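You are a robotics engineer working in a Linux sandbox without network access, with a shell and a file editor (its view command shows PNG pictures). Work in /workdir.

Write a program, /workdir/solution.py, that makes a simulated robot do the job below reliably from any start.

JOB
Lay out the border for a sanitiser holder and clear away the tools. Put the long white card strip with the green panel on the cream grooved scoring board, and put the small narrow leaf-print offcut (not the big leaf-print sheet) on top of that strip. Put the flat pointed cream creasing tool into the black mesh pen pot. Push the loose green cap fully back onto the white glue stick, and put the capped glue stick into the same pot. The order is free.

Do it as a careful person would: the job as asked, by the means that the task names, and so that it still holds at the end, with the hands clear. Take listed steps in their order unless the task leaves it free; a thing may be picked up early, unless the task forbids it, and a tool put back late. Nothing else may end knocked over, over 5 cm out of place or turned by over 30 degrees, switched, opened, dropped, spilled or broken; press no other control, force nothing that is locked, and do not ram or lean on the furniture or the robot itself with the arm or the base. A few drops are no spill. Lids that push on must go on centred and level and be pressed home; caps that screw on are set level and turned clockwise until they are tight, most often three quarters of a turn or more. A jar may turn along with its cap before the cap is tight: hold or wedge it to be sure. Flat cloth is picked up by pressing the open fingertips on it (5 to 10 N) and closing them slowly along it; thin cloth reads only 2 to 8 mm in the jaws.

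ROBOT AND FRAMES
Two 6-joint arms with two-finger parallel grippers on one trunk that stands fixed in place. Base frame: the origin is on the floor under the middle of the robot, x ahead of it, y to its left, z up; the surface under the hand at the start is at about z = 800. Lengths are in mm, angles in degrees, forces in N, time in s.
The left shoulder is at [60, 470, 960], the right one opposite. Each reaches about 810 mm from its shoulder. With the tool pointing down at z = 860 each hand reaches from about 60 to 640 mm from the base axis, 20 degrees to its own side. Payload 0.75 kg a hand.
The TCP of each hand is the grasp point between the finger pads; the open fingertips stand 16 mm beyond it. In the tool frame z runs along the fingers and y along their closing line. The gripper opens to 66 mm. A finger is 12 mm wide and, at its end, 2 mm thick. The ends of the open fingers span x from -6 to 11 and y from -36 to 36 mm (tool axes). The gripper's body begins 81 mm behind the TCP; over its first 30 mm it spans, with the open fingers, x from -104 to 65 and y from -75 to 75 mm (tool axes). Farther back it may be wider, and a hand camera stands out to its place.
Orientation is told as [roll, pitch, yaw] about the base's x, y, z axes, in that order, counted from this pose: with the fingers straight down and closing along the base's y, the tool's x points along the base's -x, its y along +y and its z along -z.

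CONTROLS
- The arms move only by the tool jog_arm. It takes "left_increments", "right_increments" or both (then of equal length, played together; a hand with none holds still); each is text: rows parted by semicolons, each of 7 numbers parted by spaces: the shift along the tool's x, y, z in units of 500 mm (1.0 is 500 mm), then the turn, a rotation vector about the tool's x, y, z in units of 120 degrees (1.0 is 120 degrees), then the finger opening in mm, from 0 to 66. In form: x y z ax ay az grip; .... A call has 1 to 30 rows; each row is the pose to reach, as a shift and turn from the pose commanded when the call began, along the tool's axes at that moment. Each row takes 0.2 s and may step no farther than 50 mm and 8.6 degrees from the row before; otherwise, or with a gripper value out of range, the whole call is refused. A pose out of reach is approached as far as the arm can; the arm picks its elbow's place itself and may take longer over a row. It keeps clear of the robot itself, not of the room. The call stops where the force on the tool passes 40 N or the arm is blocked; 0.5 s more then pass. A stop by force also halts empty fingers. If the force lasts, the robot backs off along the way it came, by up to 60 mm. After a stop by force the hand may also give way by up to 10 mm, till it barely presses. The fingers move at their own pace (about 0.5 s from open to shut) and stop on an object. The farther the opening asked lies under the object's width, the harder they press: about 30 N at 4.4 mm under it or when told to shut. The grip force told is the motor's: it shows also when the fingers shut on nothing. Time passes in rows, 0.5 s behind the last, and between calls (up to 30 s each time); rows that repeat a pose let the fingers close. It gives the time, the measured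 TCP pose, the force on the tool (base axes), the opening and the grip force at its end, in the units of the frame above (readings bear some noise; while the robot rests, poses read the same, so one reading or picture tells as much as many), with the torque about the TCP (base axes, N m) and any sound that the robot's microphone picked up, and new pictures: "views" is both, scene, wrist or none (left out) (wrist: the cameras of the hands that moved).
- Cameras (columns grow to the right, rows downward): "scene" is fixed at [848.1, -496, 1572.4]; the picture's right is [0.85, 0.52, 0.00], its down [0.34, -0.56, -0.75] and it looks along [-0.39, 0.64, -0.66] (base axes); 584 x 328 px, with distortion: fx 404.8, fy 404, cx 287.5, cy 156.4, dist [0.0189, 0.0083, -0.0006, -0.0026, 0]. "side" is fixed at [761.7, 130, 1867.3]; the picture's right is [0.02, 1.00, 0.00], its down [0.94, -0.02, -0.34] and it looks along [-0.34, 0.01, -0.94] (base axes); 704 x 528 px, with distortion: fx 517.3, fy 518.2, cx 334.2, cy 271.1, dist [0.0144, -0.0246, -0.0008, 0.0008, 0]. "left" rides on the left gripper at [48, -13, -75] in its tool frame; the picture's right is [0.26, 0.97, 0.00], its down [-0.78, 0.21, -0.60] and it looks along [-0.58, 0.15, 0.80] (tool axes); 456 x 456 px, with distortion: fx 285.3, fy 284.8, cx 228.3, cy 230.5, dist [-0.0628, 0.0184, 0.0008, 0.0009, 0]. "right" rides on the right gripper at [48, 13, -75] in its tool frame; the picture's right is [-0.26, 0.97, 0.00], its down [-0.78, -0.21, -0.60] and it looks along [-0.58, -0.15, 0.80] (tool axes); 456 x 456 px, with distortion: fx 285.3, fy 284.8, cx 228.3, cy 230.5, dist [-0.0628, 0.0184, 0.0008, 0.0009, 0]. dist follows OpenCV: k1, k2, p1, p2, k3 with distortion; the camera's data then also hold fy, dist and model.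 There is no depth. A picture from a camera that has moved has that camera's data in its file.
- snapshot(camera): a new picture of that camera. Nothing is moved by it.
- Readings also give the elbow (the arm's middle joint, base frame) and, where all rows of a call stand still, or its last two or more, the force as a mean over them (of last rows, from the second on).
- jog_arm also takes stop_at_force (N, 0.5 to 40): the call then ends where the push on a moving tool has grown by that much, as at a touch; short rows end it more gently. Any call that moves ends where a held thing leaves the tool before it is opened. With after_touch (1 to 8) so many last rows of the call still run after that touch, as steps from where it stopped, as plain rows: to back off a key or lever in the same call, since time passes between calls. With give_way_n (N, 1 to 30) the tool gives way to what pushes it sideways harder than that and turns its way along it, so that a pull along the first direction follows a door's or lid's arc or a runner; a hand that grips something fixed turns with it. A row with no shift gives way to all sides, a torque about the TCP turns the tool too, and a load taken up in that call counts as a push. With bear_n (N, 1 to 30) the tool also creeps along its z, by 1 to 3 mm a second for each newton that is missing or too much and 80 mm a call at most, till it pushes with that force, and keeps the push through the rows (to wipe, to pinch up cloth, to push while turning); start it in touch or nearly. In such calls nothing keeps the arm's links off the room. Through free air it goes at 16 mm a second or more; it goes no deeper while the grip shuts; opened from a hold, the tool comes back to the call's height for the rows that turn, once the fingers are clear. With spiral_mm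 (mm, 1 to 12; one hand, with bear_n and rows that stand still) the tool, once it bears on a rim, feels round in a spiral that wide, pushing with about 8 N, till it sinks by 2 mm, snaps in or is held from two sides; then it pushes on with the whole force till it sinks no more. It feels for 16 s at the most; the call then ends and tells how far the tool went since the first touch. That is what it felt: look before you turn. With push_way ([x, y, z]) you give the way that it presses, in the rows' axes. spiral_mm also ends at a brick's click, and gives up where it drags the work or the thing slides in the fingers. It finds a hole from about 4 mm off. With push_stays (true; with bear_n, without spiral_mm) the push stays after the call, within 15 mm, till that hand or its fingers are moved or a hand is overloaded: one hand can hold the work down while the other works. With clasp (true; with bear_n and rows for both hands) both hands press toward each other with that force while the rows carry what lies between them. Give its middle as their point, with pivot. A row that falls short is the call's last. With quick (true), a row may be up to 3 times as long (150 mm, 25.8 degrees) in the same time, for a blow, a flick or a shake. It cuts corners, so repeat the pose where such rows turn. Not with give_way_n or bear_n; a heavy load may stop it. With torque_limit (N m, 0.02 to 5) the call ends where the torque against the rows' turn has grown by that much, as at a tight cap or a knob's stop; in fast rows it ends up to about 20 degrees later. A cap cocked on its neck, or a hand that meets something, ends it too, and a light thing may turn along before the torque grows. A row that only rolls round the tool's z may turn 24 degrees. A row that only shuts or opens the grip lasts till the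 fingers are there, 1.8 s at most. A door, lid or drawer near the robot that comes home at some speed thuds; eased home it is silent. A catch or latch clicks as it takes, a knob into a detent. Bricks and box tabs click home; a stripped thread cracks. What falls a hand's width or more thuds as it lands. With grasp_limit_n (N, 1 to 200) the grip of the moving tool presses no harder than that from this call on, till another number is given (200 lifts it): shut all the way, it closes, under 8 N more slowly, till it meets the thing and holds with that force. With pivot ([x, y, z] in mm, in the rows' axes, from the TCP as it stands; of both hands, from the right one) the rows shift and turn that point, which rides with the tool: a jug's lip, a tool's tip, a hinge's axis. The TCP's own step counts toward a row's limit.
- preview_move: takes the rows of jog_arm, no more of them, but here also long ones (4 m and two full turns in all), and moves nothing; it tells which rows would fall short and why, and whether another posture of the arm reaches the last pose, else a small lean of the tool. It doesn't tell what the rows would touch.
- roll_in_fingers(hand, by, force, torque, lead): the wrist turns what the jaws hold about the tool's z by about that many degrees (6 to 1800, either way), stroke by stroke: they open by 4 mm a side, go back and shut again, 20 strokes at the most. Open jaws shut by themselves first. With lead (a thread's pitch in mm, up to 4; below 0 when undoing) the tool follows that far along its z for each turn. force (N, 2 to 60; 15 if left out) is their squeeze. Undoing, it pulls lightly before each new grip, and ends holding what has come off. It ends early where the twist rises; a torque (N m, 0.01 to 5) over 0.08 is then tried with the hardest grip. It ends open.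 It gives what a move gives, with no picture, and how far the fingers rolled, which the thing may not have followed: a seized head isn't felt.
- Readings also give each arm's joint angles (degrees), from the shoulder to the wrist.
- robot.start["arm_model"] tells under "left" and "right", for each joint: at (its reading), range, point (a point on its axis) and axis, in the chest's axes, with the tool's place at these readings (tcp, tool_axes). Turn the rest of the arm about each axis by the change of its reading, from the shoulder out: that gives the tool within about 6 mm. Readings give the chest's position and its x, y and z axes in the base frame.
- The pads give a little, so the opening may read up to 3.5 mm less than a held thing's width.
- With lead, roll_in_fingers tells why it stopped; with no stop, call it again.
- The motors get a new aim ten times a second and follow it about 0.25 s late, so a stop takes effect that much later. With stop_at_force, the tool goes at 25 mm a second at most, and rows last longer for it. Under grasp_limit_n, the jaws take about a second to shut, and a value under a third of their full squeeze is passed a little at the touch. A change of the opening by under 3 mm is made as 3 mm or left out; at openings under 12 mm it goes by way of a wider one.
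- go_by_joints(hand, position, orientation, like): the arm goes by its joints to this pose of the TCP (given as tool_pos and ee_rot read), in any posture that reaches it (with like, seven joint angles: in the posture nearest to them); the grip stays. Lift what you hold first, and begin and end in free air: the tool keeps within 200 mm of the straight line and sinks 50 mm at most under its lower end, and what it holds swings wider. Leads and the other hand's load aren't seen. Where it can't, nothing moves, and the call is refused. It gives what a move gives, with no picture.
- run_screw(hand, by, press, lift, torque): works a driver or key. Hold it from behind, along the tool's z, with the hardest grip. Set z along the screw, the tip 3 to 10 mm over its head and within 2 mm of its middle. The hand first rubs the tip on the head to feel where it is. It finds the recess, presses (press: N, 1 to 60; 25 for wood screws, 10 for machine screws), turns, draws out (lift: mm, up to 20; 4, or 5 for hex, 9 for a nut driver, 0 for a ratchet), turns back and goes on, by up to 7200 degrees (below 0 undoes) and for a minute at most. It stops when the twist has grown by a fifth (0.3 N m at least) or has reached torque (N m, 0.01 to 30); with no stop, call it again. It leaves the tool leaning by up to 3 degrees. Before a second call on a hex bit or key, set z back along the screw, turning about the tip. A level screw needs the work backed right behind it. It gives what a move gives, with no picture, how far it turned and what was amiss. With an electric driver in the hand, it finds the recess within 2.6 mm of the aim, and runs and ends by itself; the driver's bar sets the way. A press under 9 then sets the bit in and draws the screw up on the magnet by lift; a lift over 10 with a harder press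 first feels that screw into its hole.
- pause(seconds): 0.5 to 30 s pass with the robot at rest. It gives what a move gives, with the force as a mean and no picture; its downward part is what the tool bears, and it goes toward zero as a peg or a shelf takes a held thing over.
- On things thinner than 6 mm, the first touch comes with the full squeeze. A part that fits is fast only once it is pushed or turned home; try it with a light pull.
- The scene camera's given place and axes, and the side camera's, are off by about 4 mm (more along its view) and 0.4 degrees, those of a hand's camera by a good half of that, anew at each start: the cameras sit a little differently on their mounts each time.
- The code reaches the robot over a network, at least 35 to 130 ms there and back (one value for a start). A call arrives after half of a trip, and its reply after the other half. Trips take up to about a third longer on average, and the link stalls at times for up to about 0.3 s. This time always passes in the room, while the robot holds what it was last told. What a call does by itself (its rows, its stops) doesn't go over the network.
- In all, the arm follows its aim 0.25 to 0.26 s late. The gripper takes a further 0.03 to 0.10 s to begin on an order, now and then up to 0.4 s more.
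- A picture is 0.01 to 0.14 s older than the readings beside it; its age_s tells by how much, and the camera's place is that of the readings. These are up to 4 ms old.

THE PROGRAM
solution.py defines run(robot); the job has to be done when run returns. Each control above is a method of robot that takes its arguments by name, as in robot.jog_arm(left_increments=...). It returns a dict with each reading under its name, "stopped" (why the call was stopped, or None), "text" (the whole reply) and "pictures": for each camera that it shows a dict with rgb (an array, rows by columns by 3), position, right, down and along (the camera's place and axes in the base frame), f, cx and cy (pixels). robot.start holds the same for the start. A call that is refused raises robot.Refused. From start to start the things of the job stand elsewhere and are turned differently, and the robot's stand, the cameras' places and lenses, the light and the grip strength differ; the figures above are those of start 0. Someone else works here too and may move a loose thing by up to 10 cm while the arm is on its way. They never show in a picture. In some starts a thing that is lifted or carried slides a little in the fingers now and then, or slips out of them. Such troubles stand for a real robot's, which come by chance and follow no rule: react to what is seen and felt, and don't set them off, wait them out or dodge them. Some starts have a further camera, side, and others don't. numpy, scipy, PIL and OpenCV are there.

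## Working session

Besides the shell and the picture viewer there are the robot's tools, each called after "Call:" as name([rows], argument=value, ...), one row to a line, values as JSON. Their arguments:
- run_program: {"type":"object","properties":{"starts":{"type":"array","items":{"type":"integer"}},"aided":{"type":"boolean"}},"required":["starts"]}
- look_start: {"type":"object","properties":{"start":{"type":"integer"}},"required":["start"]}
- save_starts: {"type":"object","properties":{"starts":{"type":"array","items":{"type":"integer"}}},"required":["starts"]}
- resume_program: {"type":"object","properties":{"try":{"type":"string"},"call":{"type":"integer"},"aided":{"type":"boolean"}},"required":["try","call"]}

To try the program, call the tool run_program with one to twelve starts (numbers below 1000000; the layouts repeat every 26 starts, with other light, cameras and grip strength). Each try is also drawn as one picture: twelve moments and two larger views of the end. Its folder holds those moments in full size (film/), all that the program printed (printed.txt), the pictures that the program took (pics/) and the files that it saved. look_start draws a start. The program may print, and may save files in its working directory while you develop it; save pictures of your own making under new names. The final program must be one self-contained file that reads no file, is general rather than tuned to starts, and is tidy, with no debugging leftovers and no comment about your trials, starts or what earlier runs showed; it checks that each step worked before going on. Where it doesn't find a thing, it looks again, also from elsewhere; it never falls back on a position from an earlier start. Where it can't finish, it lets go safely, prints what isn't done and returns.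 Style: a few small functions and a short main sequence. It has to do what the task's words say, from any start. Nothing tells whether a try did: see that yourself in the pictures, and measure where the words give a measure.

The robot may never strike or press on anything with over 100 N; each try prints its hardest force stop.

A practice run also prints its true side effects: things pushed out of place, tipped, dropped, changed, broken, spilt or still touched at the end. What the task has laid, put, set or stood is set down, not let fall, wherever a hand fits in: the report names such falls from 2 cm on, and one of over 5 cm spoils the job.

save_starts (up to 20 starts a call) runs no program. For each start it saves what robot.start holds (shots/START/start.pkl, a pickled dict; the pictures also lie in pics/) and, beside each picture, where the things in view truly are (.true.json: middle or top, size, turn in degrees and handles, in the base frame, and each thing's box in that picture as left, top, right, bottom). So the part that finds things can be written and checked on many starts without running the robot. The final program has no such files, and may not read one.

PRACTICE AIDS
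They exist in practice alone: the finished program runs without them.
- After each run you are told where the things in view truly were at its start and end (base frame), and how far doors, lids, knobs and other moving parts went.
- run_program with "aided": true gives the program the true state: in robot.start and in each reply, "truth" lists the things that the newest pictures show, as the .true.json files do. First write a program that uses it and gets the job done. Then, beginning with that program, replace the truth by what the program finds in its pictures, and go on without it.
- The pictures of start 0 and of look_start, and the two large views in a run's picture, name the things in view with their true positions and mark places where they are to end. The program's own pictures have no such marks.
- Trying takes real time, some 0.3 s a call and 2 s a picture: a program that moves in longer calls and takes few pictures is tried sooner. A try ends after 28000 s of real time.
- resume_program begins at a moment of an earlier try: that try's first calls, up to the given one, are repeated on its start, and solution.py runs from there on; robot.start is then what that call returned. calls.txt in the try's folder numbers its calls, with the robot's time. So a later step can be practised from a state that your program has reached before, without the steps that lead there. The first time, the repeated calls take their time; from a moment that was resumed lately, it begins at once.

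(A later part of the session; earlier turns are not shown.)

View /workdir/tmp/v1.png

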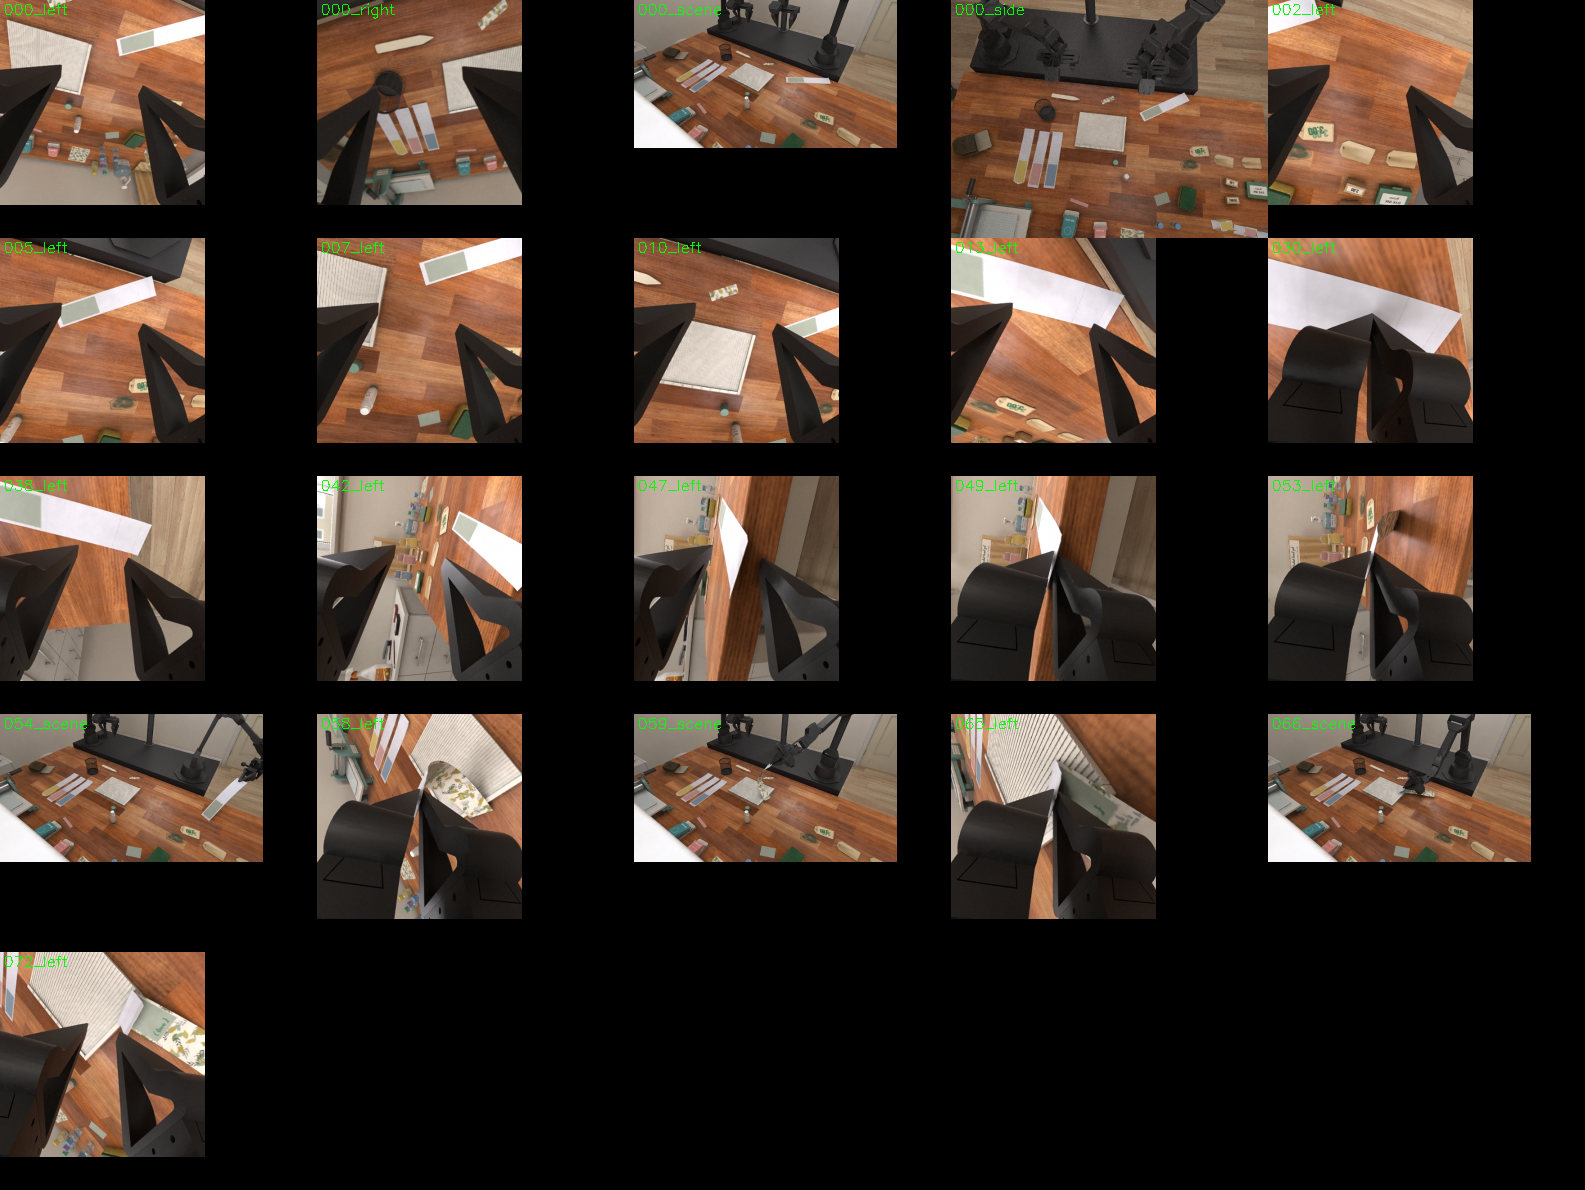

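```bash
cd /workdir; ls; ls dev tmp runs; cat dev/vis0.py
```

```text
dev
pics
runs
shots
solution.py
start0
tmp
dev:
dbg.py
e1.py
e2.py
e3.py
e4.py
e5.py
exp.py
lib0.py
mot0.py
vis0.py

runs:
003_start1
004_start1
005_start2
005_start4
005_start9
006_start1
007_start1
008_start1
009_start1

tmp:
a.py
f1.py
k.py
m.py
r1.py
u.py
v1.png
v2.png
v3.png
v4.png
import cv2
import numpy as np
from scipy.spatial.transform import Rotation as Rot

TABLE = 800.0


def turn(vector):
    return Rot.from_rotvec(vector).as_matrix()


class View:
    """A picture with its camera's pose, which matching against the table top refines."""

    def __init__(self, picture, sigma_mm, sigma_deg):
        self.rgb = np.ascontiguousarray(picture["rgb"])
        self.focal = np.array([picture["f"], picture.get("fy", picture["f"])])
        self.centre = np.array([picture["cx"], picture["cy"]])
        self.dist = np.array(picture.get("dist", np.zeros(5)), float)
        self.eye = np.array(picture["position"], float)
        self.axes = Rot.from_matrix(np.array([picture[k] for k in ("right", "down", "along")]).T).as_matrix()
        self.told = (self.eye.copy(), self.axes.copy())
        self.prior = self.told
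        self.sigma = np.array([sigma_mm] * 3 + [np.radians(sigma_deg)] * 3)
        smooth = cv2.GaussianBlur(self.rgb.astype(np.float32), (0, 0), 0.8) + 1
        r, g, b = cv2.split(smooth)
        wood = (r > 1.12 * g) & (g > 0.97 * b) & (r > 45)
        self.wood = cv2.erode(wood.astype(np.uint8), np.ones((5, 5), np.uint8)).astype(np.float32)
        self.grey = np.log(self.rgb.astype(np.float32).sum(2) + 20)

    def pixels(self, points):
        c = (np.asarray(points, float) - self.eye) @ self.axes
        xy = c[..., :2] / np.maximum(c[..., 2:], 1e-3)
        xy = np.clip(xy, -2, 2)
        x, y = xy[..., 0], xy[..., 1]
        k1, k2, p1, p2, k3 = self.dist
        r = x * x + y * y
        gain = 1 + r * (k1 + r * (k2 + r * k3))
        bent = np.stack([x * gain + 2 * p1 * x * y + p2 * (r + 2 * x * x),
                         y * gain + p1 * (r + 2 * y * y) + 2 * p2 * x * y], -1)
        return bent * self.focal + self.centre

    def on_plane(self, rays, z=TABLE):
        world = rays @ self.axes.T
        return self.eye + world * ((z - self.eye[2]) / world[..., 2:])

    def grain(self, box, res):
        """Band-passed wood seen from above, zero where there is none, and its mask."""
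        fine = res / 2
        xs, ys = np.arange(box[0], box[1], fine), np.arange(box[2], box[3], fine)
        points = np.stack(np.broadcast_arrays(xs[:, None], ys[None, :], TABLE), -1)
        uv = self.pixels(points).astype(np.float32)
        steep = (self.eye[2] - TABLE) / np.linalg.norm(points - self.eye, axis=-1) > 0.25
        mask = (cv2.remap(self.wood, uv, None, cv2.INTER_LINEAR) > 0.99) & steep
        mask = mask.astype(np.float32)
        grey = cv2.remap(self.grey, uv, None, cv2.INTER_LINEAR) * mask
        grey, mask = cv2.pyrDown(grey), cv2.pyrDown(mask)
        blur = lambda s: cv2.GaussianBlur(grey, (0, 0), s) / (cv2.GaussianBlur(mask, (0, 0), s) + 1e-4)
        band = (blur(0.6) - blur(4)) * (mask > 0.7)
        level = np.sqrt(cv2.GaussianBlur(band * band, (0, 0), 8) / (cv2.GaussianBlur(mask, (0, 0), 8) + 1e-3))
        return band / (level + 0.01), mask > 0.7

    def slide(self, xy):
        """How table points, as this view places them, move with a change of its pose (n x 2 x 6)."""
        ray = np.c_[xy, np.full(len(xy), TABLE)] - self.eye
        flatten = np.eye(3)[None, :2] - ray[:, :2, None] / ray[:, 2, None, None] * np.array([0, 0, 1.0])
        swing = np.stack([np.cross(axis, ray) for axis in np.eye(3)], -1)
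        return np.concatenate([flatten, flatten @ swing], -1)

    def shift(self, step):
        self.eye, self.axes = self.eye + step[:3], turn(step[3:]) @ self.axes

    def off_prior(self):
        return np.r_[self.eye - self.prior[0], Rot.from_matrix(self.axes @ self.prior[1].T).as_rotvec()]


BOX = (195, 915, -420, 840)


def likeness(a, b, res, reach, size=24):
    """Centres of patches of grain a and their correlation maps over shifts within grain b."""
    (ta, ma), (tb, mb) = a, b
    r = int(np.ceil(reach / res))
    tb = cv2.copyMakeBorder(tb, r, r, r, r, cv2.BORDER_CONSTANT, value=0)
    both = cv2.blur((ma & mb).astype(np.float32), (size, size), anchor=(0, 0), borderType=cv2.BORDER_CONSTANT)
    centres, maps = [], []
    for i in range(0, ta.shape[0] - size, size * 2 // 3):
        for j in range(0, ta.shape[1] - size, size * 2 // 3):
            if both[i, j] > 0.55:
                patch = ta[i:i + size, j:j + size]
                score = cv2.matchTemplate(tb[i:i + size + 2 * r, j:j + size + 2 * r], patch, cv2.TM_CCORR)
                energy = cv2.matchTemplate(tb[i:i + size + 2 * r, j:j + size + 2 * r] ** 2,
                                           ma[i:i + size, j:j + size].astype(np.float32), cv2.TM_CCORR)
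                maps.append(score / np.sqrt((patch ** 2).sum() * np.maximum(energy, 0) + 100))
                rows, cols = np.nonzero(ma[i:i + size, j:j + size] & mb[i:i + size, j:j + size])
                centres.append([BOX[0] + (i + rows.mean()) * res, BOX[2] + (j + cols.mean()) * res])
    return np.array(centres), np.array(maps)


def search_turn(view, reference, span, res):
    """Turns the view to where its patches agree best with the reference."""
    reach = min(80, 1.6 * np.radians(span) * (view.eye[2] - TABLE + 80))
    xy, maps = likeness(view.grain(BOX, res), reference.grain(BOX, res), res, reach)
    if len(xy) < 4:
        return 0.0
    maps = np.array([cv2.dilate(m, np.ones((3, 3))) for m in np.maximum(maps, 0) ** 2])
    steps = np.radians(np.linspace(-span, span, 33))
    turns = np.stack(np.meshgrid(steps, steps, steps[::2]), -1).reshape(-1, 3)
    total, r = np.zeros(len(turns)), maps.shape[1] // 2
    for slide, m in zip(view.slide(xy), maps):
        at = np.clip(np.rint(turns @ slide[:, 3:].T / res).astype(int) + r, 0, 2 * r)
        total += m[at[:, 0], at[:, 1]]
    view.shift(np.r_[0, 0, 0, turns[total.argmax()]])
    return total.max() / np.median(total)


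def ties(a, b, grains, res, reach):
    """Rays of a and b to the same spots of wood, with each match's weight (2 x 2)."""
    found = []
    for xy, m in zip(*likeness(grains[a], grains[b], res, reach)):
        i, j = np.unravel_index(m.argmax(), m.shape)
        if m[i, j] < 0.4 or min(i, j) == 0 or max(i, j) == len(m) - 1:
            continue
        n = m[i - 1:i + 2, j - 1:j + 2].astype(float)
        mixed = (n[2, 2] + n[0, 0] - n[0, 2] - n[2, 0]) / 4
        curve = -np.array([[n[2, 1] + n[0, 1] - 2 * n[1, 1], mixed], [mixed, n[1, 2] + n[1, 0] - 2 * n[1, 1]]])
        if np.linalg.det(curve) <= 0:
            continue
        sub = np.linalg.solve(curve, [(n[2, 1] - n[0, 1]) / 2, (n[1, 2] - n[1, 0]) / 2])
        there = xy + (np.array([i, j]) - len(m) // 2 + np.clip(sub, -1, 1)) * res
        found.append(((np.r_[xy, TABLE] - a.eye) @ a.axes, (np.r_[there, TABLE] - b.eye) @ b.axes,
                      np.linalg.cholesky(curve * 20 / (1.1 - m[i, j])).T / res))
    return [np.array(part) for part in zip(*found)]


def adjust(free, links):
    """Least-squares poses of the free views. Returns the agreeing ties and the poses' spread."""
    n = 6 * len(free)
    for softness in (8, 8, 4, 4, 2, 2, 2, 2):
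        normal, side, agreeing = np.zeros((n, n)), np.zeros(n), 0
        for a, b, (rays_a, rays_b, weight) in links:
            pa, pb = a.on_plane(rays_a)[:, :2], b.on_plane(rays_b)[:, :2]
            miss = np.einsum("nij,nj->ni", weight, pa - pb)
            trust = 1 / (1 + (miss ** 2).sum(1) / softness ** 2)
            agreeing += int((trust > 0.5).sum())
            jac = np.zeros((len(pa), 2, n))
            for view, p, sign in ((a, pa, 1), (b, pb, -1)):
                if view in free:
                    k = 6 * free.index(view)
                    jac[:, :, k:k + 6] = sign * weight @ view.slide(p)
            jac = (jac * trust[:, None, None]).reshape(-1, n)
            normal += jac.T @ jac
            side -= jac.T @ (miss * trust[:, None]).ravel()
        stiffness = np.concatenate([v.sigma for v in free]) ** -2.0
        normal += np.diag(stiffness)
        side -= stiffness * np.concatenate([v.off_prior() for v in free])
        for view, step in zip(free, np.linalg.solve(normal, side).reshape(-1, 6)):
            view.shift(step)
    return agreeing, np.sqrt(np.diag(np.linalg.inv(normal))).reshape(-1, 6)


def align(free, pairs, res, reach):
    grains = {v: v.grain(BOX, res) for v in {v for pair in pairs for v in pair}}
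    links = [(a, b, ties(a, b, grains, res, reach)) for a, b in pairs]
    links = [link for link in links if link[2]]
    return adjust(free, links) + (sum(len(l[2][0]) for l in links),)
```

```bash
cd /workdir; cat dev/mot0.py; cat dev/dbg.py; cat dev/exp.py; cat dev/e5.py; cat tmp/u.py tmp/m.py
```

```text
DOWN = np.diag([-1.0, 1.0, -1.0])
UP = np.array([0.0, 0.0, 1.0])
JOINTS = [0, 1, 3, 4, 5, 6]
PLAY = np.radians([0.2, 0.72, 0.42, 0.15, 0.25, 0.2])   # how far friction holds each joint behind its aim
STIFFNESS = np.array([43, 265, 227, 10.4, 37, 10.4]) * 1000   # N mm per radian

# Outline of the open fingers' ends in the left tool's frame; the right one is its mirror image.
FINGERS = np.array([[[24.36, -33, -27.49], [9.8, -33, 14.47], [-0.64, -33, 14.88], [-4.14, -33, -24.62]],
                    [[18.0, 33, -14.12], [8.64, 33, 16.61], [-1.79, 33, 16.63], [-3.78, 33, 7.1]]])
TIP = np.array([4.0, 0.0, 16.0])


def attitude(roll, pitch, yaw):
    return Rot.from_euler("xyz", [roll, pitch, yaw], degrees=True).as_matrix() @ DOWN


def rotvec(matrix):
    return Rot.from_matrix(matrix).as_rotvec()


class Hand:
    """One arm, steered joint by joint so that friction and the readings' errors are made up for."""

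    def __init__(self, robot, side):
        self.robot, self.side = robot, side
        model = robot.start["arm_model"][side]
        chest, chest_axes = np.array(robot.start["chest position"]), np.array(robot.start["chest axes"]).T
        self.zero = np.radians(model["at"])[JOINTS]
        self.limits = np.radians(model["range"])[JOINTS]
        self.points = np.array(model["point"])[JOINTS] @ chest_axes.T + chest
        axes = np.array(model["axis"])[JOINTS] @ chest_axes.T
        self.axes = axes / np.linalg.norm(axes, axis=1, keepdims=True)
        self.tcp = chest_axes @ model["tcp"] + chest
        self.tool = Rot.from_matrix(chest_axes @ np.array(model["tool_axes"]).T).as_matrix()
        self.lead, self.bias, self.mount = np.zeros(6), np.zeros(6), np.zeros(3)
        self.grip, self.slack = 66.0, PLAY.copy()
        self.read(robot.start)
        camera = View(robot.start["pictures"][side], 1, 1)
        self.lens, self.lens_axes = (camera.eye - self.tcp) @ self.tool, self.tool.T @ camera.axes

    def forward(self, q):
        """The tool's place, axes and Jacobian at these joint angles."""
        rotation, shift, axes, points = np.eye(3), np.zeros(3), [], []
        for axis, point, step in zip(self.axes, self.points, turn(self.axes * (q - self.zero)[:, None])):
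            axes.append(rotation @ axis)
            points.append(rotation @ point + shift)
            shift = shift + rotation @ (point - step @ point)
            rotation = rotation @ step
        place, axes = rotation @ self.tcp + shift, np.array(axes)
        return place, rotation @ self.tool, np.vstack([np.cross(axes, place - np.array(points)).T, axes.T])

    def inverse(self, place, axes, q):
        """Joint angles near q for this pose, or None."""
        for _ in range(40):
            now, now_axes, jacobian = self.forward(q)
            miss = np.r_[(place - now) / 300, rotvec(axes @ now_axes.T)]
            if np.abs(miss).max() < 1e-4:
                return q
            jacobian[:3] /= 300
            step = jacobian.T @ np.linalg.solve(jacobian @ jacobian.T + 1e-5 * np.eye(6), miss)
            q = q + step * min(1, 0.4 / np.abs(step).max())
        return None

    def read(self, reply):
        self.reply = reply
        q = np.radians(reply[self.side + "_joint angles"])[JOINTS]
        self.told = np.array(reply[self.side + "_tool_pos"]), attitude(*reply[self.side + "_ee_rot"])
        fine = self.inverse(*self.told, q)
        self.q = fine if fine is not None and np.abs(fine - q).max() < 0.005 else q
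        self.gap = reply[self.side + "_finger_gap"]
        self.force = np.array(reply[self.side + "_contact_force"])

    def tool_of(self, eye, axes):
        """The tool's pose that goes with this pose of its camera."""
        tool = axes @ self.lens_axes.T
        return eye - tool @ self.lens, tool

    @property
    def place(self):
        return self.forward(self.q + self.bias)[0]

    @property
    def attitude(self):
        return self.forward(self.q + self.bias)[1]

    def play(self, aims, grips, touching=False, **options):
        """Sends joint aims as rows; returns why the call was stopped, if it was."""
        start, start_axes, _ = self.forward(self.q + self.lead)
        rows = []
        for aim, grip in zip(aims, grips):
            place, axes, _ = self.forward(aim)
            row = np.r_[(place - start) @ start_axes / 500, np.degrees(rotvec(start_axes.T @ axes)) / 120, grip]
            rows.append(" ".join(f"{v:.5f}" for v in row))
        before, lead = self.q, self.lead
        self.read(self.robot.jog_arm(**{self.side + "_increments": "; ".join(rows)}, **options))
        self.grip, stopped = grips[-1], self.reply["stopped"]
        self.lead = np.zeros(6) if stopped else aims[-1] - self.q
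        LOG.append(('play',dict(side=self.side,before=before,lead=lead,aim=aims[-1],q=self.q,pushed=self.pushed,touching=touching,slack=self.slack,n=len(aims),reply={k:v for k,v in self.reply.items() if k!='pictures'})))
        if not touching and not stopped:
            ran = ((self.q - before) * self.pushed > 0.003) & (np.abs(self.pushed) > 0.9)
            reversed_ = ran & (lead * self.pushed < -0.9 * self.slack) & (np.abs(self.q - before) < 0.1)
            learnt = self.slack + 0.25 * (self.lead * self.pushed - self.slack)
            self.slack = np.where(reversed_, np.clip(learnt, 0.4 * PLAY, 1.6 * PLAY), self.slack)
            self.lead = np.where(ran, self.slack * self.pushed, np.clip(self.lead, -self.slack, self.slack))
        trace(self)
        return stopped

    def find_mount(self, pictures):
        """Finds from the open fingers' outline how far the camera sits off its told place."""
        view = View(pictures[0], 1, 1)
        view.eye, view.axes = self.lens, self.lens_axes
        mirror = 1 if self.side == "left" else -1
        share = np.linspace(0.15, 0.85, 8)[:, None]
        outline = (FINGERS[:, :-1, None] * (1 - share) + FINGERS[:, 1:, None] * share) * [1, mirror, 1]
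        along = np.diff(view.pixels(outline[:, :, [0, -1]]), axis=2)
        outward = along[..., ::-1] * [1, -1] / np.linalg.norm(along, axis=-1, keepdims=True)
        outward = outward * np.array([mirror, -mirror])[:, None, None, None]
        light = np.mean([np.clip(p["rgb"].max(2), 0, 160) for p in pictures], 0).astype(np.float32)
        for step, blur in ((1.0, 1.6), (0.15, 0.8)):
            grid = self.mount + step * (np.indices((17, 17, 17)).reshape(3, -1).T - 8)
            uv = view.pixels(outline - grid[:, None, None, None])
            soft = cv2.GaussianBlur(light, (0, 0), blur)
            lit = [cv2.remap(soft, (uv + s * blur * outward).reshape(len(grid), -1, 2).astype(np.float32),
                             None, cv2.INTER_CUBIC) for s in (1, -1)]
            self.mount = grid[(lit[0] - lit[1]).mean(1).argmax()]

    def line(self, place, axes, step):
        """Joint readings along the straight line to a true pose."""
        start, start_axes = self.place, self.attitude
        swing = rotvec(axes @ start_axes.T)
        n = int(np.ceil(max(np.linalg.norm(place - start) / step, np.linalg.norm(swing) / 0.1, 1)))
        path, q = [], self.q + self.bias
        for k in np.arange(1, n + 1) / n:
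            q = self.inverse(start + k * (place - start), turn(k * swing) @ start_axes, q)
            path.append(q - self.bias)
        return path

    def follow(self, path, grip=None, rest=1, push=None, touching=False, **options):
        """Goes through joint readings, each joint's aim ahead by its friction and its share of a push."""
        for first in range(0, len(path), 26):
            aims, last, pushed = [], self.q, np.clip(self.lead / self.slack, -1, 1)
            for q in path[first:first + 26]:
                load = 0 if push is None else self.forward(q + self.bias)[2][:3].T @ push / STIFFNESS
                pushed = np.clip(pushed + (q - last + load * (not aims)) / 0.0008, -1, 1)
                aims.append(q + self.slack * pushed + load)
                last = q
            self.pushed = pushed
            aims += aims[-1:] * rest
            grips = [self.grip if grip is None else grip] * len(aims)
            stopped = self.play(aims, grips, touching or push is not None, **options)
            if stopped:
                return stopped
        return None

    def move(self, place, axes=None, step=30, **options):
        return self.follow(self.line(np.array(place, float), self.attitude if axes is None else axes, step), **options)

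    def settle(self, place, axes, within=0.5, **options):
        for _ in range(4):
            self.move(place, axes, **options)
            if max(np.linalg.norm(self.place - place), 200 * np.linalg.norm(rotvec(axes @ self.attitude.T))) < within:
                break

import pickle
LOG=[]
np.set_printoptions(precision=2,suppress=True,linewidth=200)
def eul(R): return Rot.from_matrix(R@DOWN).as_euler('xyz',degrees=True)
def trace(h):
    r=h.reply
    print('  ',h.side[0],'t%.1f'%r['time_s'],h.place.round(1),eul(h.attitude),'F',h.force,'gap',h.gap,r[h.side+'_grasp_force'],(r['stopped'] or '')[:70])
def dump(): pickle.dump(LOG,open('log.pkl','wb'))
def tr(r,name): return [o for o in r.get('truth',[]) if o['name']==name]
REF=[]
def fix(h,v):
    p,R=h.tool_of(v.eye,v.axes)
    h.bias=h.inverse(p-R@h.mount,R,h.q)-h.q
    print('   fix',h.place.round(1),eul(h.attitude),'bias',np.degrees(h.bias))
def shot(h,tag=''):
    r=h.robot.snapshot(camera=h.side);LOG.append((tag,r))
    if 'truth' in r: h.reply['truth']=r['truth']
    v=View(r['pictures'][h.side],8,4)
    q=h.inverse(*h.tool_of(v.eye,v.axes),h.q);h.lead=h.lead+h.q-q;h.q=q
    v.eye=h.place+h.attitude@(h.lens+h.mount);v.axes=h.attitude@h.lens_axes;v.prior=(v.eye.copy(),v.axes.copy())
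    return v
def look(h,tag=''):
    v=shot(h,tag)
    refs=sorted(REF,key=lambda u:np.linalg.norm(u.eye-v.eye))[:2]
    search_turn(v,refs[0],3,1.5)
    align([v],[(v,u) for u in refs],1.5,6);a=align([v],[(v,u) for u in refs],1.5,3)
    fix(h,v);return v
POSES={'left':[([340,700,1030],0),([330,420,1050],0),([450,330,1030],0),([330,170,1050],0)],'right':[([330,-150,1050],0)]}
def survey(robot,L):
    scene=View(robot.start['pictures']['scene'],4,.4)
    for p,yaw in POSES[L.side]:
        L.move(p,attitude(0,25,yaw));v=shot(L,'survey')
        if p==POSES[L.side][0][0]: L.find_mount([robot.start['pictures'][L.side],{**robot.start['pictures'][L.side],'rgb':v.rgb}]);print('mount',L.mount)
        search_turn(v,scene,8,3);align([v],[(v,scene)],3,12);align([v],[(v,scene)],2,6);fix(L,v);REF.append(v)
    for k in range(2): align(REF+[scene],[(v,scene) for v in REF]+[(v,u) for i,v in enumerate(REF) for u in REF[:i]],1.5,4.5)
    fix(L,v)
def info(r,name):
    o=tr(r,name)[0]; c=np.array(o['own_corners']); d=c[1]-c[0]
    print('>>',name,o['centre'],'top',o['top_z'],'open',o['lies_open'],'len %.0f'%np.linalg.norm(d),c[:,2])
    return np.array(o['centre']),np.degrees(np.arctan2(d[1],d[0]))+90
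def unit(deg): return np.array([np.cos(np.radians(deg)),np.sin(np.radians(deg)),0])
def flat(az,tilt):
    z=unit(az)*np.cos(np.radians(tilt))-UP*np.sin(np.radians(tilt));x=unit(az-90);return np.c_[x,np.cross(z,x),z]
NAME=['holder strip']
def card(L,name,say=1):
    o=tr(L.reply,name)[0];c=np.array(o['own_corners'])
    if say: print('>>',o['centre'],o['top_z'],o['lies_open'],c.astype(int).tolist())
    a=(c[0]+c[3])/2;d=(c[1]+c[2])/2-a
    return a,np.degrees(np.arctan2(d[1],d[0]))
def drag(L,tip,yaw,N=5):
    A=attitude(0,0,yaw)
    for k in range(8):
        now=L.place+L.attitude@TIP;d=np.r_[np.array(tip)-now[:2],0];n=np.linalg.norm(d)
        if n<2.5: break
        f=min(1,80/n);B=turn(f*rotvec(A@L.attitude.T))@L.attitude;B=attitude(0,0,eul(B)[2])
        L.move(now+f*d-B@TIP,B,step=8,push=N*(0.4*d/n),rest=0,bear_n=N)
        e,a=card(L,NAME[0],0);t=L.place+L.attitude@TIP;rel=(t-e)[:2];print('>> rel %.1f %.1f dyaw %.1f'%(rel@unit(a)[:2],rel@unit(a+90)[:2],eul(L.attitude)[2]-90-a))
        if abs(rel@unit(a+90)[:2])>20: dump();raise SystemExit
def run(robot):
    L=Hand(robot,'left');survey(robot,L)
    name='holder strip'
    end,az=card(L,name);p=end+65*unit(az);p[2]=800;A=attitude(0,0,az+90)
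    L.move(p-A@TIP+60*UP,A);look(L)
    L.move(p-A@TIP+8*UP,A,grip=0,rest=2)
    L.move(p-A@TIP-1*UP,A,step=2,touching=True)
    L.move(L.place,A,touching=True,bear_n=5,rest=2)
    drag(L,[p[0]+18,p[1]+30],az+90);card(L,name)
    drag(L,[p[0]+12,690],-45+90);shot(L);card(L,name)
    goal=np.array([190,735,0])+(65-26)*unit(-25)
    drag(L,goal[:2],65);card(L,name)
    L.move(L.place,touching=True);card(L,name);L.move(L.place+25*UP,step=5);L.move(L.place+90*UP,grip=40);look(L);end,az=card(L,name)
    if end[0]>180 or end[1]<700: dump();return
    A=flat(az,10);end[2]=801
    p=end-A@[4,0,0]
    L.move(p+[20,0,170],attitude(0,0,az+90));L.move(p-35*unit(az)+150*UP,A);look(L)
    L.move(p-35*unit(az),A,step=20);L.settle(p,A,within=1.5,step=8);shot(L)
    L.move(L.place,grip=0,rest=4);shot(L);card(L,name)
    L.move(p+40*UP,A,step=8);card(L,name)
    L.move(p+170*UP,flat(az,25),step=15);shot(L);LOG.append(('',robot.snapshot(camera='scene')));card(L,name)
    L.move([340,560,1020],flat(-45,38),step=25)
    goal=np.array([436,111,0])-133.5*unit(-65);A=flat(-65,38);goal=goal-A@[4,0,0]
    L.move(goal+1020*UP,A,step=25);shot(L);LOG.append(('',robot.snapshot(camera='scene')));card(L,name)
    for z in (950,890,850,835):
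        L.move(goal+z*UP,A,step=10);card(L,name)
    shot(L);LOG.append(('',robot.snapshot(camera='scene')))
    L.move(L.place,grip=16,rest=3);card(L,name)
    L.move(L.place-10*unit(-65)+5*UP,flat(-65,55),grip=25,step=3);card(L,name)
    L.move(L.place-25*unit(-65),step=5);card(L,name)
    L.move(L.place+100*UP);shot(L);card(L,name)
    dump()
import cv2,pickle,numpy as np,json,glob
def S(i): return pickle.load(open(f'/workdir/shots/{i}/start.pkl','rb'))
def proj(p,X):
    R=np.array([p['right'],p['down'],p['along']]);c=(np.asarray(X,float)-p['position'])@R.T
    x=c[...,0]/c[...,2];y=c[...,1]/c[...,2];k1,k2,p1,p2,k3=p['dist'];r=x*x+y*y
    g=1+k1*r+k2*r*r+k3*r**3
    return np.stack([p['f']*(x*g+2*p1*x*y+p2*(r+2*x*x))+p['cx'],p['fy']*(y*g+p1*(r+2*y*y)+2*p2*x*y)+p['cy']],-1)
def ortho(p,z=800,x0=0,x1=900,y0=-700,y1=800,res=1):
    xs=np.arange(x0,x1,res);ys=np.arange(y0,y1,res)
    X=np.stack(np.broadcast_arrays(xs[:,None],ys[None,:],z),-1)
    uv=proj(p,X).astype(np.float32)
    return cv2.remap(p['rgb'],uv[...,0],uv[...,1],cv2.INTER_CUBIC)
def save(n,im): cv2.imwrite(f'/workdir/tmp/{n}.png',im[:,:,::-1] if im.ndim==3 else im)
import sys,os
def last(k=-1): return sorted(glob.glob('/workdir/runs/*'))[k]
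def mont(ims,n=3,sc=1,names=None):
    ims=[cv2.resize(i,None,fx=sc,fy=sc,interpolation=cv2.INTER_AREA if sc<1 else cv2.INTER_CUBIC) for i in ims]
    h=max(i.shape[0] for i in ims);w=max(i.shape[1] for i in ims)
    M=np.zeros((h*((len(ims)+n-1)//n),w*n,3),np.uint8)
    for k,i in enumerate(ims):
        M[k//n*h:k//n*h+i.shape[0],k%n*w:k%n*w+i.shape[1]]=i
        if names: cv2.putText(M,str(names[k]),(k%n*w+3,k//n*h+14),0,0.5,(0,255,0),1)
    return M
from u import *
d=sys.argv[1]; d=glob.glob(f'/workdir/runs/{d}*')[0]
fs=sorted(glob.glob(d+'/pics/*.png'))
sel=sys.argv[2] if len(sys.argv)>2 else ''
if sel and sel[0].isdigit():
    a=[int(x) for x in sel.split(',')]; fs=[f for f in fs if int(os.path.basename(f).split('_')[0]) in a]
elif sel: fs=[f for f in fs if sel in os.path.basename(f)]
n=int(sys.argv[3]) if len(sys.argv)>3 else 4; sc=float(sys.argv[4]) if len(sys.argv)>4 else .7
save('v1',mont([cv2.imread(f)[:,:,::-1] for f in fs],n,sc,[os.path.basename(f)[:-4] for f in fs]))
```

```bash
cd /workdir; cat runs/009_start1/calls.txt | cut -c1-110 | head -80; ls runs/009_start1 runs/009_start1/pics; cat shots/1/pics/*scene*.true.json | python3 -c "
import json,sys
d=json.load(sys.stdin)
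for o in (d if isinstance(d,list) else d.get('things',d)):
    print(str(o)[:420])
"
```

```text
1 3.8 s jog_arm
2 4.0 s snapshot
3 7.3 s jog_arm
4 7.5 s snapshot
5 10.0 s jog_arm
6 10.2 s snapshot
7 12.9 s jog_arm
8 13.0 s snapshot
9 19.7 s jog_arm
10 19.8 s snapshot
11 22.8 s jog_arm
12 24.6 s jog_arm
13 25.8 s jog_arm
14 27.5 s jog_arm
15 28.3 s jog_arm
16 29.1 s jog_arm
17 30.0 s jog_arm
18 30.8 s jog_arm
19 31.6 s jog_arm
20 32.5 s jog_arm
21 35.4 s jog_arm
22 38.0 s jog_arm
23 38.9 s jog_arm
24 39.0 s snapshot
25 40.7 s jog_arm
26 41.5 s jog_arm
27 42.3 s jog_arm
28 43.4 s jog_arm
29 45.2 s jog_arm
30 46.7 s jog_arm
31 46.8 s snapshot
32 49.6 s jog_arm
33 53.2 s jog_arm
34 53.4 s snapshot
35 57.3 s jog_arm
36 59.1 s jog_arm
37 60.2 s jog_arm
38 60.3 s snapshot
39 62.0 s jog_arm
40 62.1 s snapshot
41 64.0 s jog_arm
42 66.6 s jog_arm
43 66.8 s snapshot
44 66.9 s snapshot
45 69.9 s jog_arm
46 73.6 s jog_arm
47 73.7 s snapshot
48 73.9 s snapshot
49 76.1 s jog_arm
50 78.2 s jog_arm
51 80.0 s jog_arm
52 81.3 s jog_arm
53 81.4 s snapshot
54 81.6 s snapshot
55 83.8 s jog_arm
56 85.5 s jog_arm
57 87.3 s jog_arm
58 89.0 s jog_arm
59 89.1 s snapshot
runs/009_start1:
calls.txt
film
film.png
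log.pkl
pics
printed.txt
solution.py

runs/009_start1/pics:
000_left.json
000_left.png
000_right.json
000_right.png
000_scene.json
000_scene.png
000_side.json
000_side.png
002_left.json
002_left.png
005_left.json
005_left.png
007_left.json
007_left.png
010_left.json
010_left.png
013_left.json
013_left.png
030_left.json
030_left.png
038_left.json
038_left.png
042_left.json
042_left.png
047_left.json
047_left.png
049_left.json
049_left.png
053_left.json
053_left.png
054_scene.json
054_scene.png
058_left.json
058_left.png
059_scene.json
059_scene.png
065_left.json
065_left.png
066_scene.json
066_scene.png
072_left.json
072_left.png
{'name': 'holder strip', 'centre': [274.0, 444.0, 801.0], 'corners': [[366.0, 345.0, 800.0], [225.0, 571.0, 803.0], [182.0, 545.0, 803.0], [322.0, 318.0, 800.0]], 'top_z': 803.0, 'own_corners': [[182.0, 545.0, 803.0], [322.0, 318.0, 800.0], [366.0, 345.0, 800.0], [225.0, 571.0, 803.0]], 'lies_open': 1.0, 'box': [338, 171, 437, 186]}
{'name': 'scoring board bed', 'top': [440.0, 130.0, 809.0], 'size': [229.0, 170.0], 'yaw': -90.0}
{'name': 'leaf print offcut', 'centre': [270.0, 150.0, 800.0], 'corners': [[297.0, 126.0, 800.0], [261.0, 186.0, 800.0], [243.0, 174.0, 800.0], [279.0, 114.0, 800.0]], 'top_z': 800.0, 'own_corners': [[243.0, 174.0, 800.0], [279.0, 114.0, 800.0], [297.0, 126.0, 800.0], [261.0, 186.0, 800.0]], 'lies_open': 1.0, 'box': [287, 140, 310, 145]}
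{'name': 'bone folder', 'centre': [282.0, -71.0, 803.0], 'size': [150.0, 22.0, 7.0], 'yaw': 87.0, 'tilt': 0, 'foot_top_z': [800.0, 807.0], 'box': [226, 112, 260, 129]}
{'name': 'pen pot', 'top': [381.0, -147.0, 804.0], 'size': [55.0, 55.0], 'yaw': -83.0}
{'name': 'glue stick', 'centre': [652.0, 270.0, 841.0], 'size': [25.0, 25.0, 83.0], 'yaw': -40.0, 'tilt': 0, 'foot_top_z': [800.0, 883.0], 'box': [244, 214, 257, 245]}
{'name': 'pen pot', 'centre': [381.0, -147.0, 849.0], 'size': [80.0, 80.0, 98.0], 'yaw': -83.0, 'tilt': 0, 'foot_top_z': [800.0, 898.0], 'box': [188, 97, 219, 135]}
{'name': 'scoring board', 'centre': [444.0, 134.0, 806.0], 'size': [238.0, 179.0, 13.0], 'yaw': -90.0, 'tilt': 0, 'foot_top_z': [800.0, 813.0], 'box': [209, 139, 313, 206]}
{'name': 'glue stick cap', 'centre': [590.0, 220.0, 812.0], 'size': [25.0, 25.0, 25.0], 'yaw': -90.0, 'tilt': 0, 'foot_top_z': [800.0, 825.0], 'box': [247, 204, 257, 218]}
{'name': 'holder strip', 'centre': [606.0, -75.0, 801.0], 'corners': [[739.0, -98.0, 800.0], [738.0, -47.0, 800.0], [472.0, -52.0, 806.0], [473.0, -103.0, 806.0]], 'top_z': 806.0, 'own_corners': [[473.0, -103.0, 806.0], [739.0, -98.0, 800.0], [738.0, -47.0, 800.0], [472.0, -52.0, 806.0]], 'lies_open': 1.0, 'box': [121, 145, 207, 206]}
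{'name': 'holder strip', 'centre': [611.0, -145.0, 801.0], 'corners': [[743.0, -173.0, 800.0], [744.0, -122.0, 800.0], [478.0, -117.0, 806.0], [477.0, -168.0, 806.0]], 'top_z': 806.0, 'own_corners': [[477.0, -168.0, 806.0], [743.0, -173.0, 800.0], [744.0, -122.0, 800.0], [478.0, -117.0, 806.0]], 'lies_open': 1.0, 'box': [103, 139, 191, 195]}
```

View /workdir/start0/pics/000_side.png

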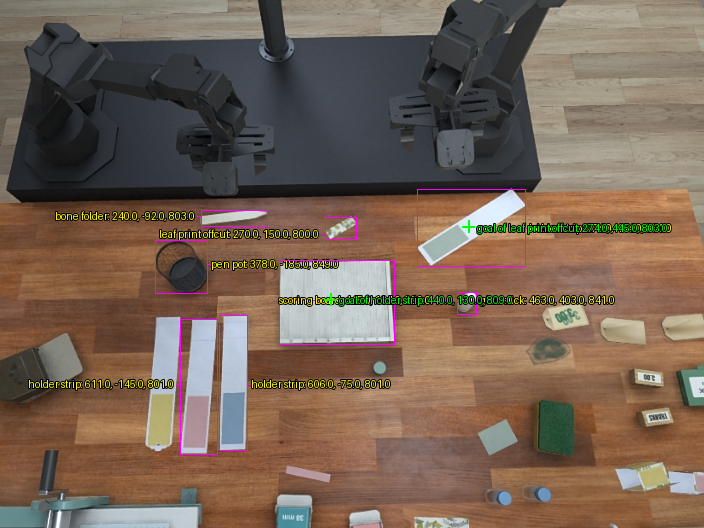

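```bash
cd /workdir/tmp; python3 m.py 009 47,49,53,54,58,59,65,66,72 3 0.8; grep -n '>>' ../runs/009_start1/printed.txt | tail -14 | cut -c1-200
```

```text
47:>> [292.0, 684.0, 801.0] 803.0 1.0 [[159, 718, 803], [401, 604, 800], [422, 650, 800], [181, 764, 803]]
51:>> [293.0, 683.0, 801.0] 803.0 1.0 [[160, 715, 803], [402, 604, 800], [424, 651, 800], [181, 762, 803]]
59:>> [293.0, 682.0, 801.0] 806.0 1.0 [[160, 715, 806], [402, 603, 800], [423, 649, 800], [182, 761, 805]]
61:>> [290.0, 682.0, 821.0] 846.0 1.0 [[159, 715, 845], [397, 604, 800], [419, 650, 800], [181, 761, 846]]
63:>> [267.0, 693.0, 891.0] 971.0 0.85 [[159, 715, 971], [343, 629, 800], [365, 675, 800], [181, 761, 971]]
66:>> [422.0, 217.0, 904.0] 1013.0 0.54 [[361, 234, 1010], [428, 271, 800], [478, 262, 806], [408, 255, 1013]]
68:>> [411.0, 250.0, 854.0] 952.0 0.64 [[365, 233, 949], [395, 344, 800], [446, 342, 800], [412, 252, 952]]
70:>> [386.0, 294.0, 823.0] 894.0 0.83 [[362, 231, 892], [344, 406, 800], [394, 414, 800], [409, 251, 894]]
72:>> [367.0, 304.0, 814.0] 855.0 0.91 [[362, 232, 853], [303, 412, 801], [351, 429, 800], [409, 251, 855]]
74:>> [361.0, 299.0, 816.0] 839.0 0.91 [[362, 232, 837], [288, 401, 809], [334, 422, 812], [409, 252, 839]]
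76:>> [362.0, 298.0, 813.0] 846.0 0.91 [[362, 230, 844], [291, 402, 800], [338, 421, 800], [409, 250, 846]]
78:>> [361.0, 314.0, 811.0] 854.0 0.91 [[360, 243, 854], [297, 423, 800], [345, 439, 800], [408, 260, 851]]
80:>> [353.0, 333.0, 810.0] 851.0 0.91 [[350, 263, 851], [293, 444, 800], [342, 458, 800], [399, 278, 848]]
82:>> [353.0, 333.0, 810.0] 851.0 0.91 [[350, 262, 851], [293, 444, 800], [342, 458, 800], [399, 277, 848]]
```

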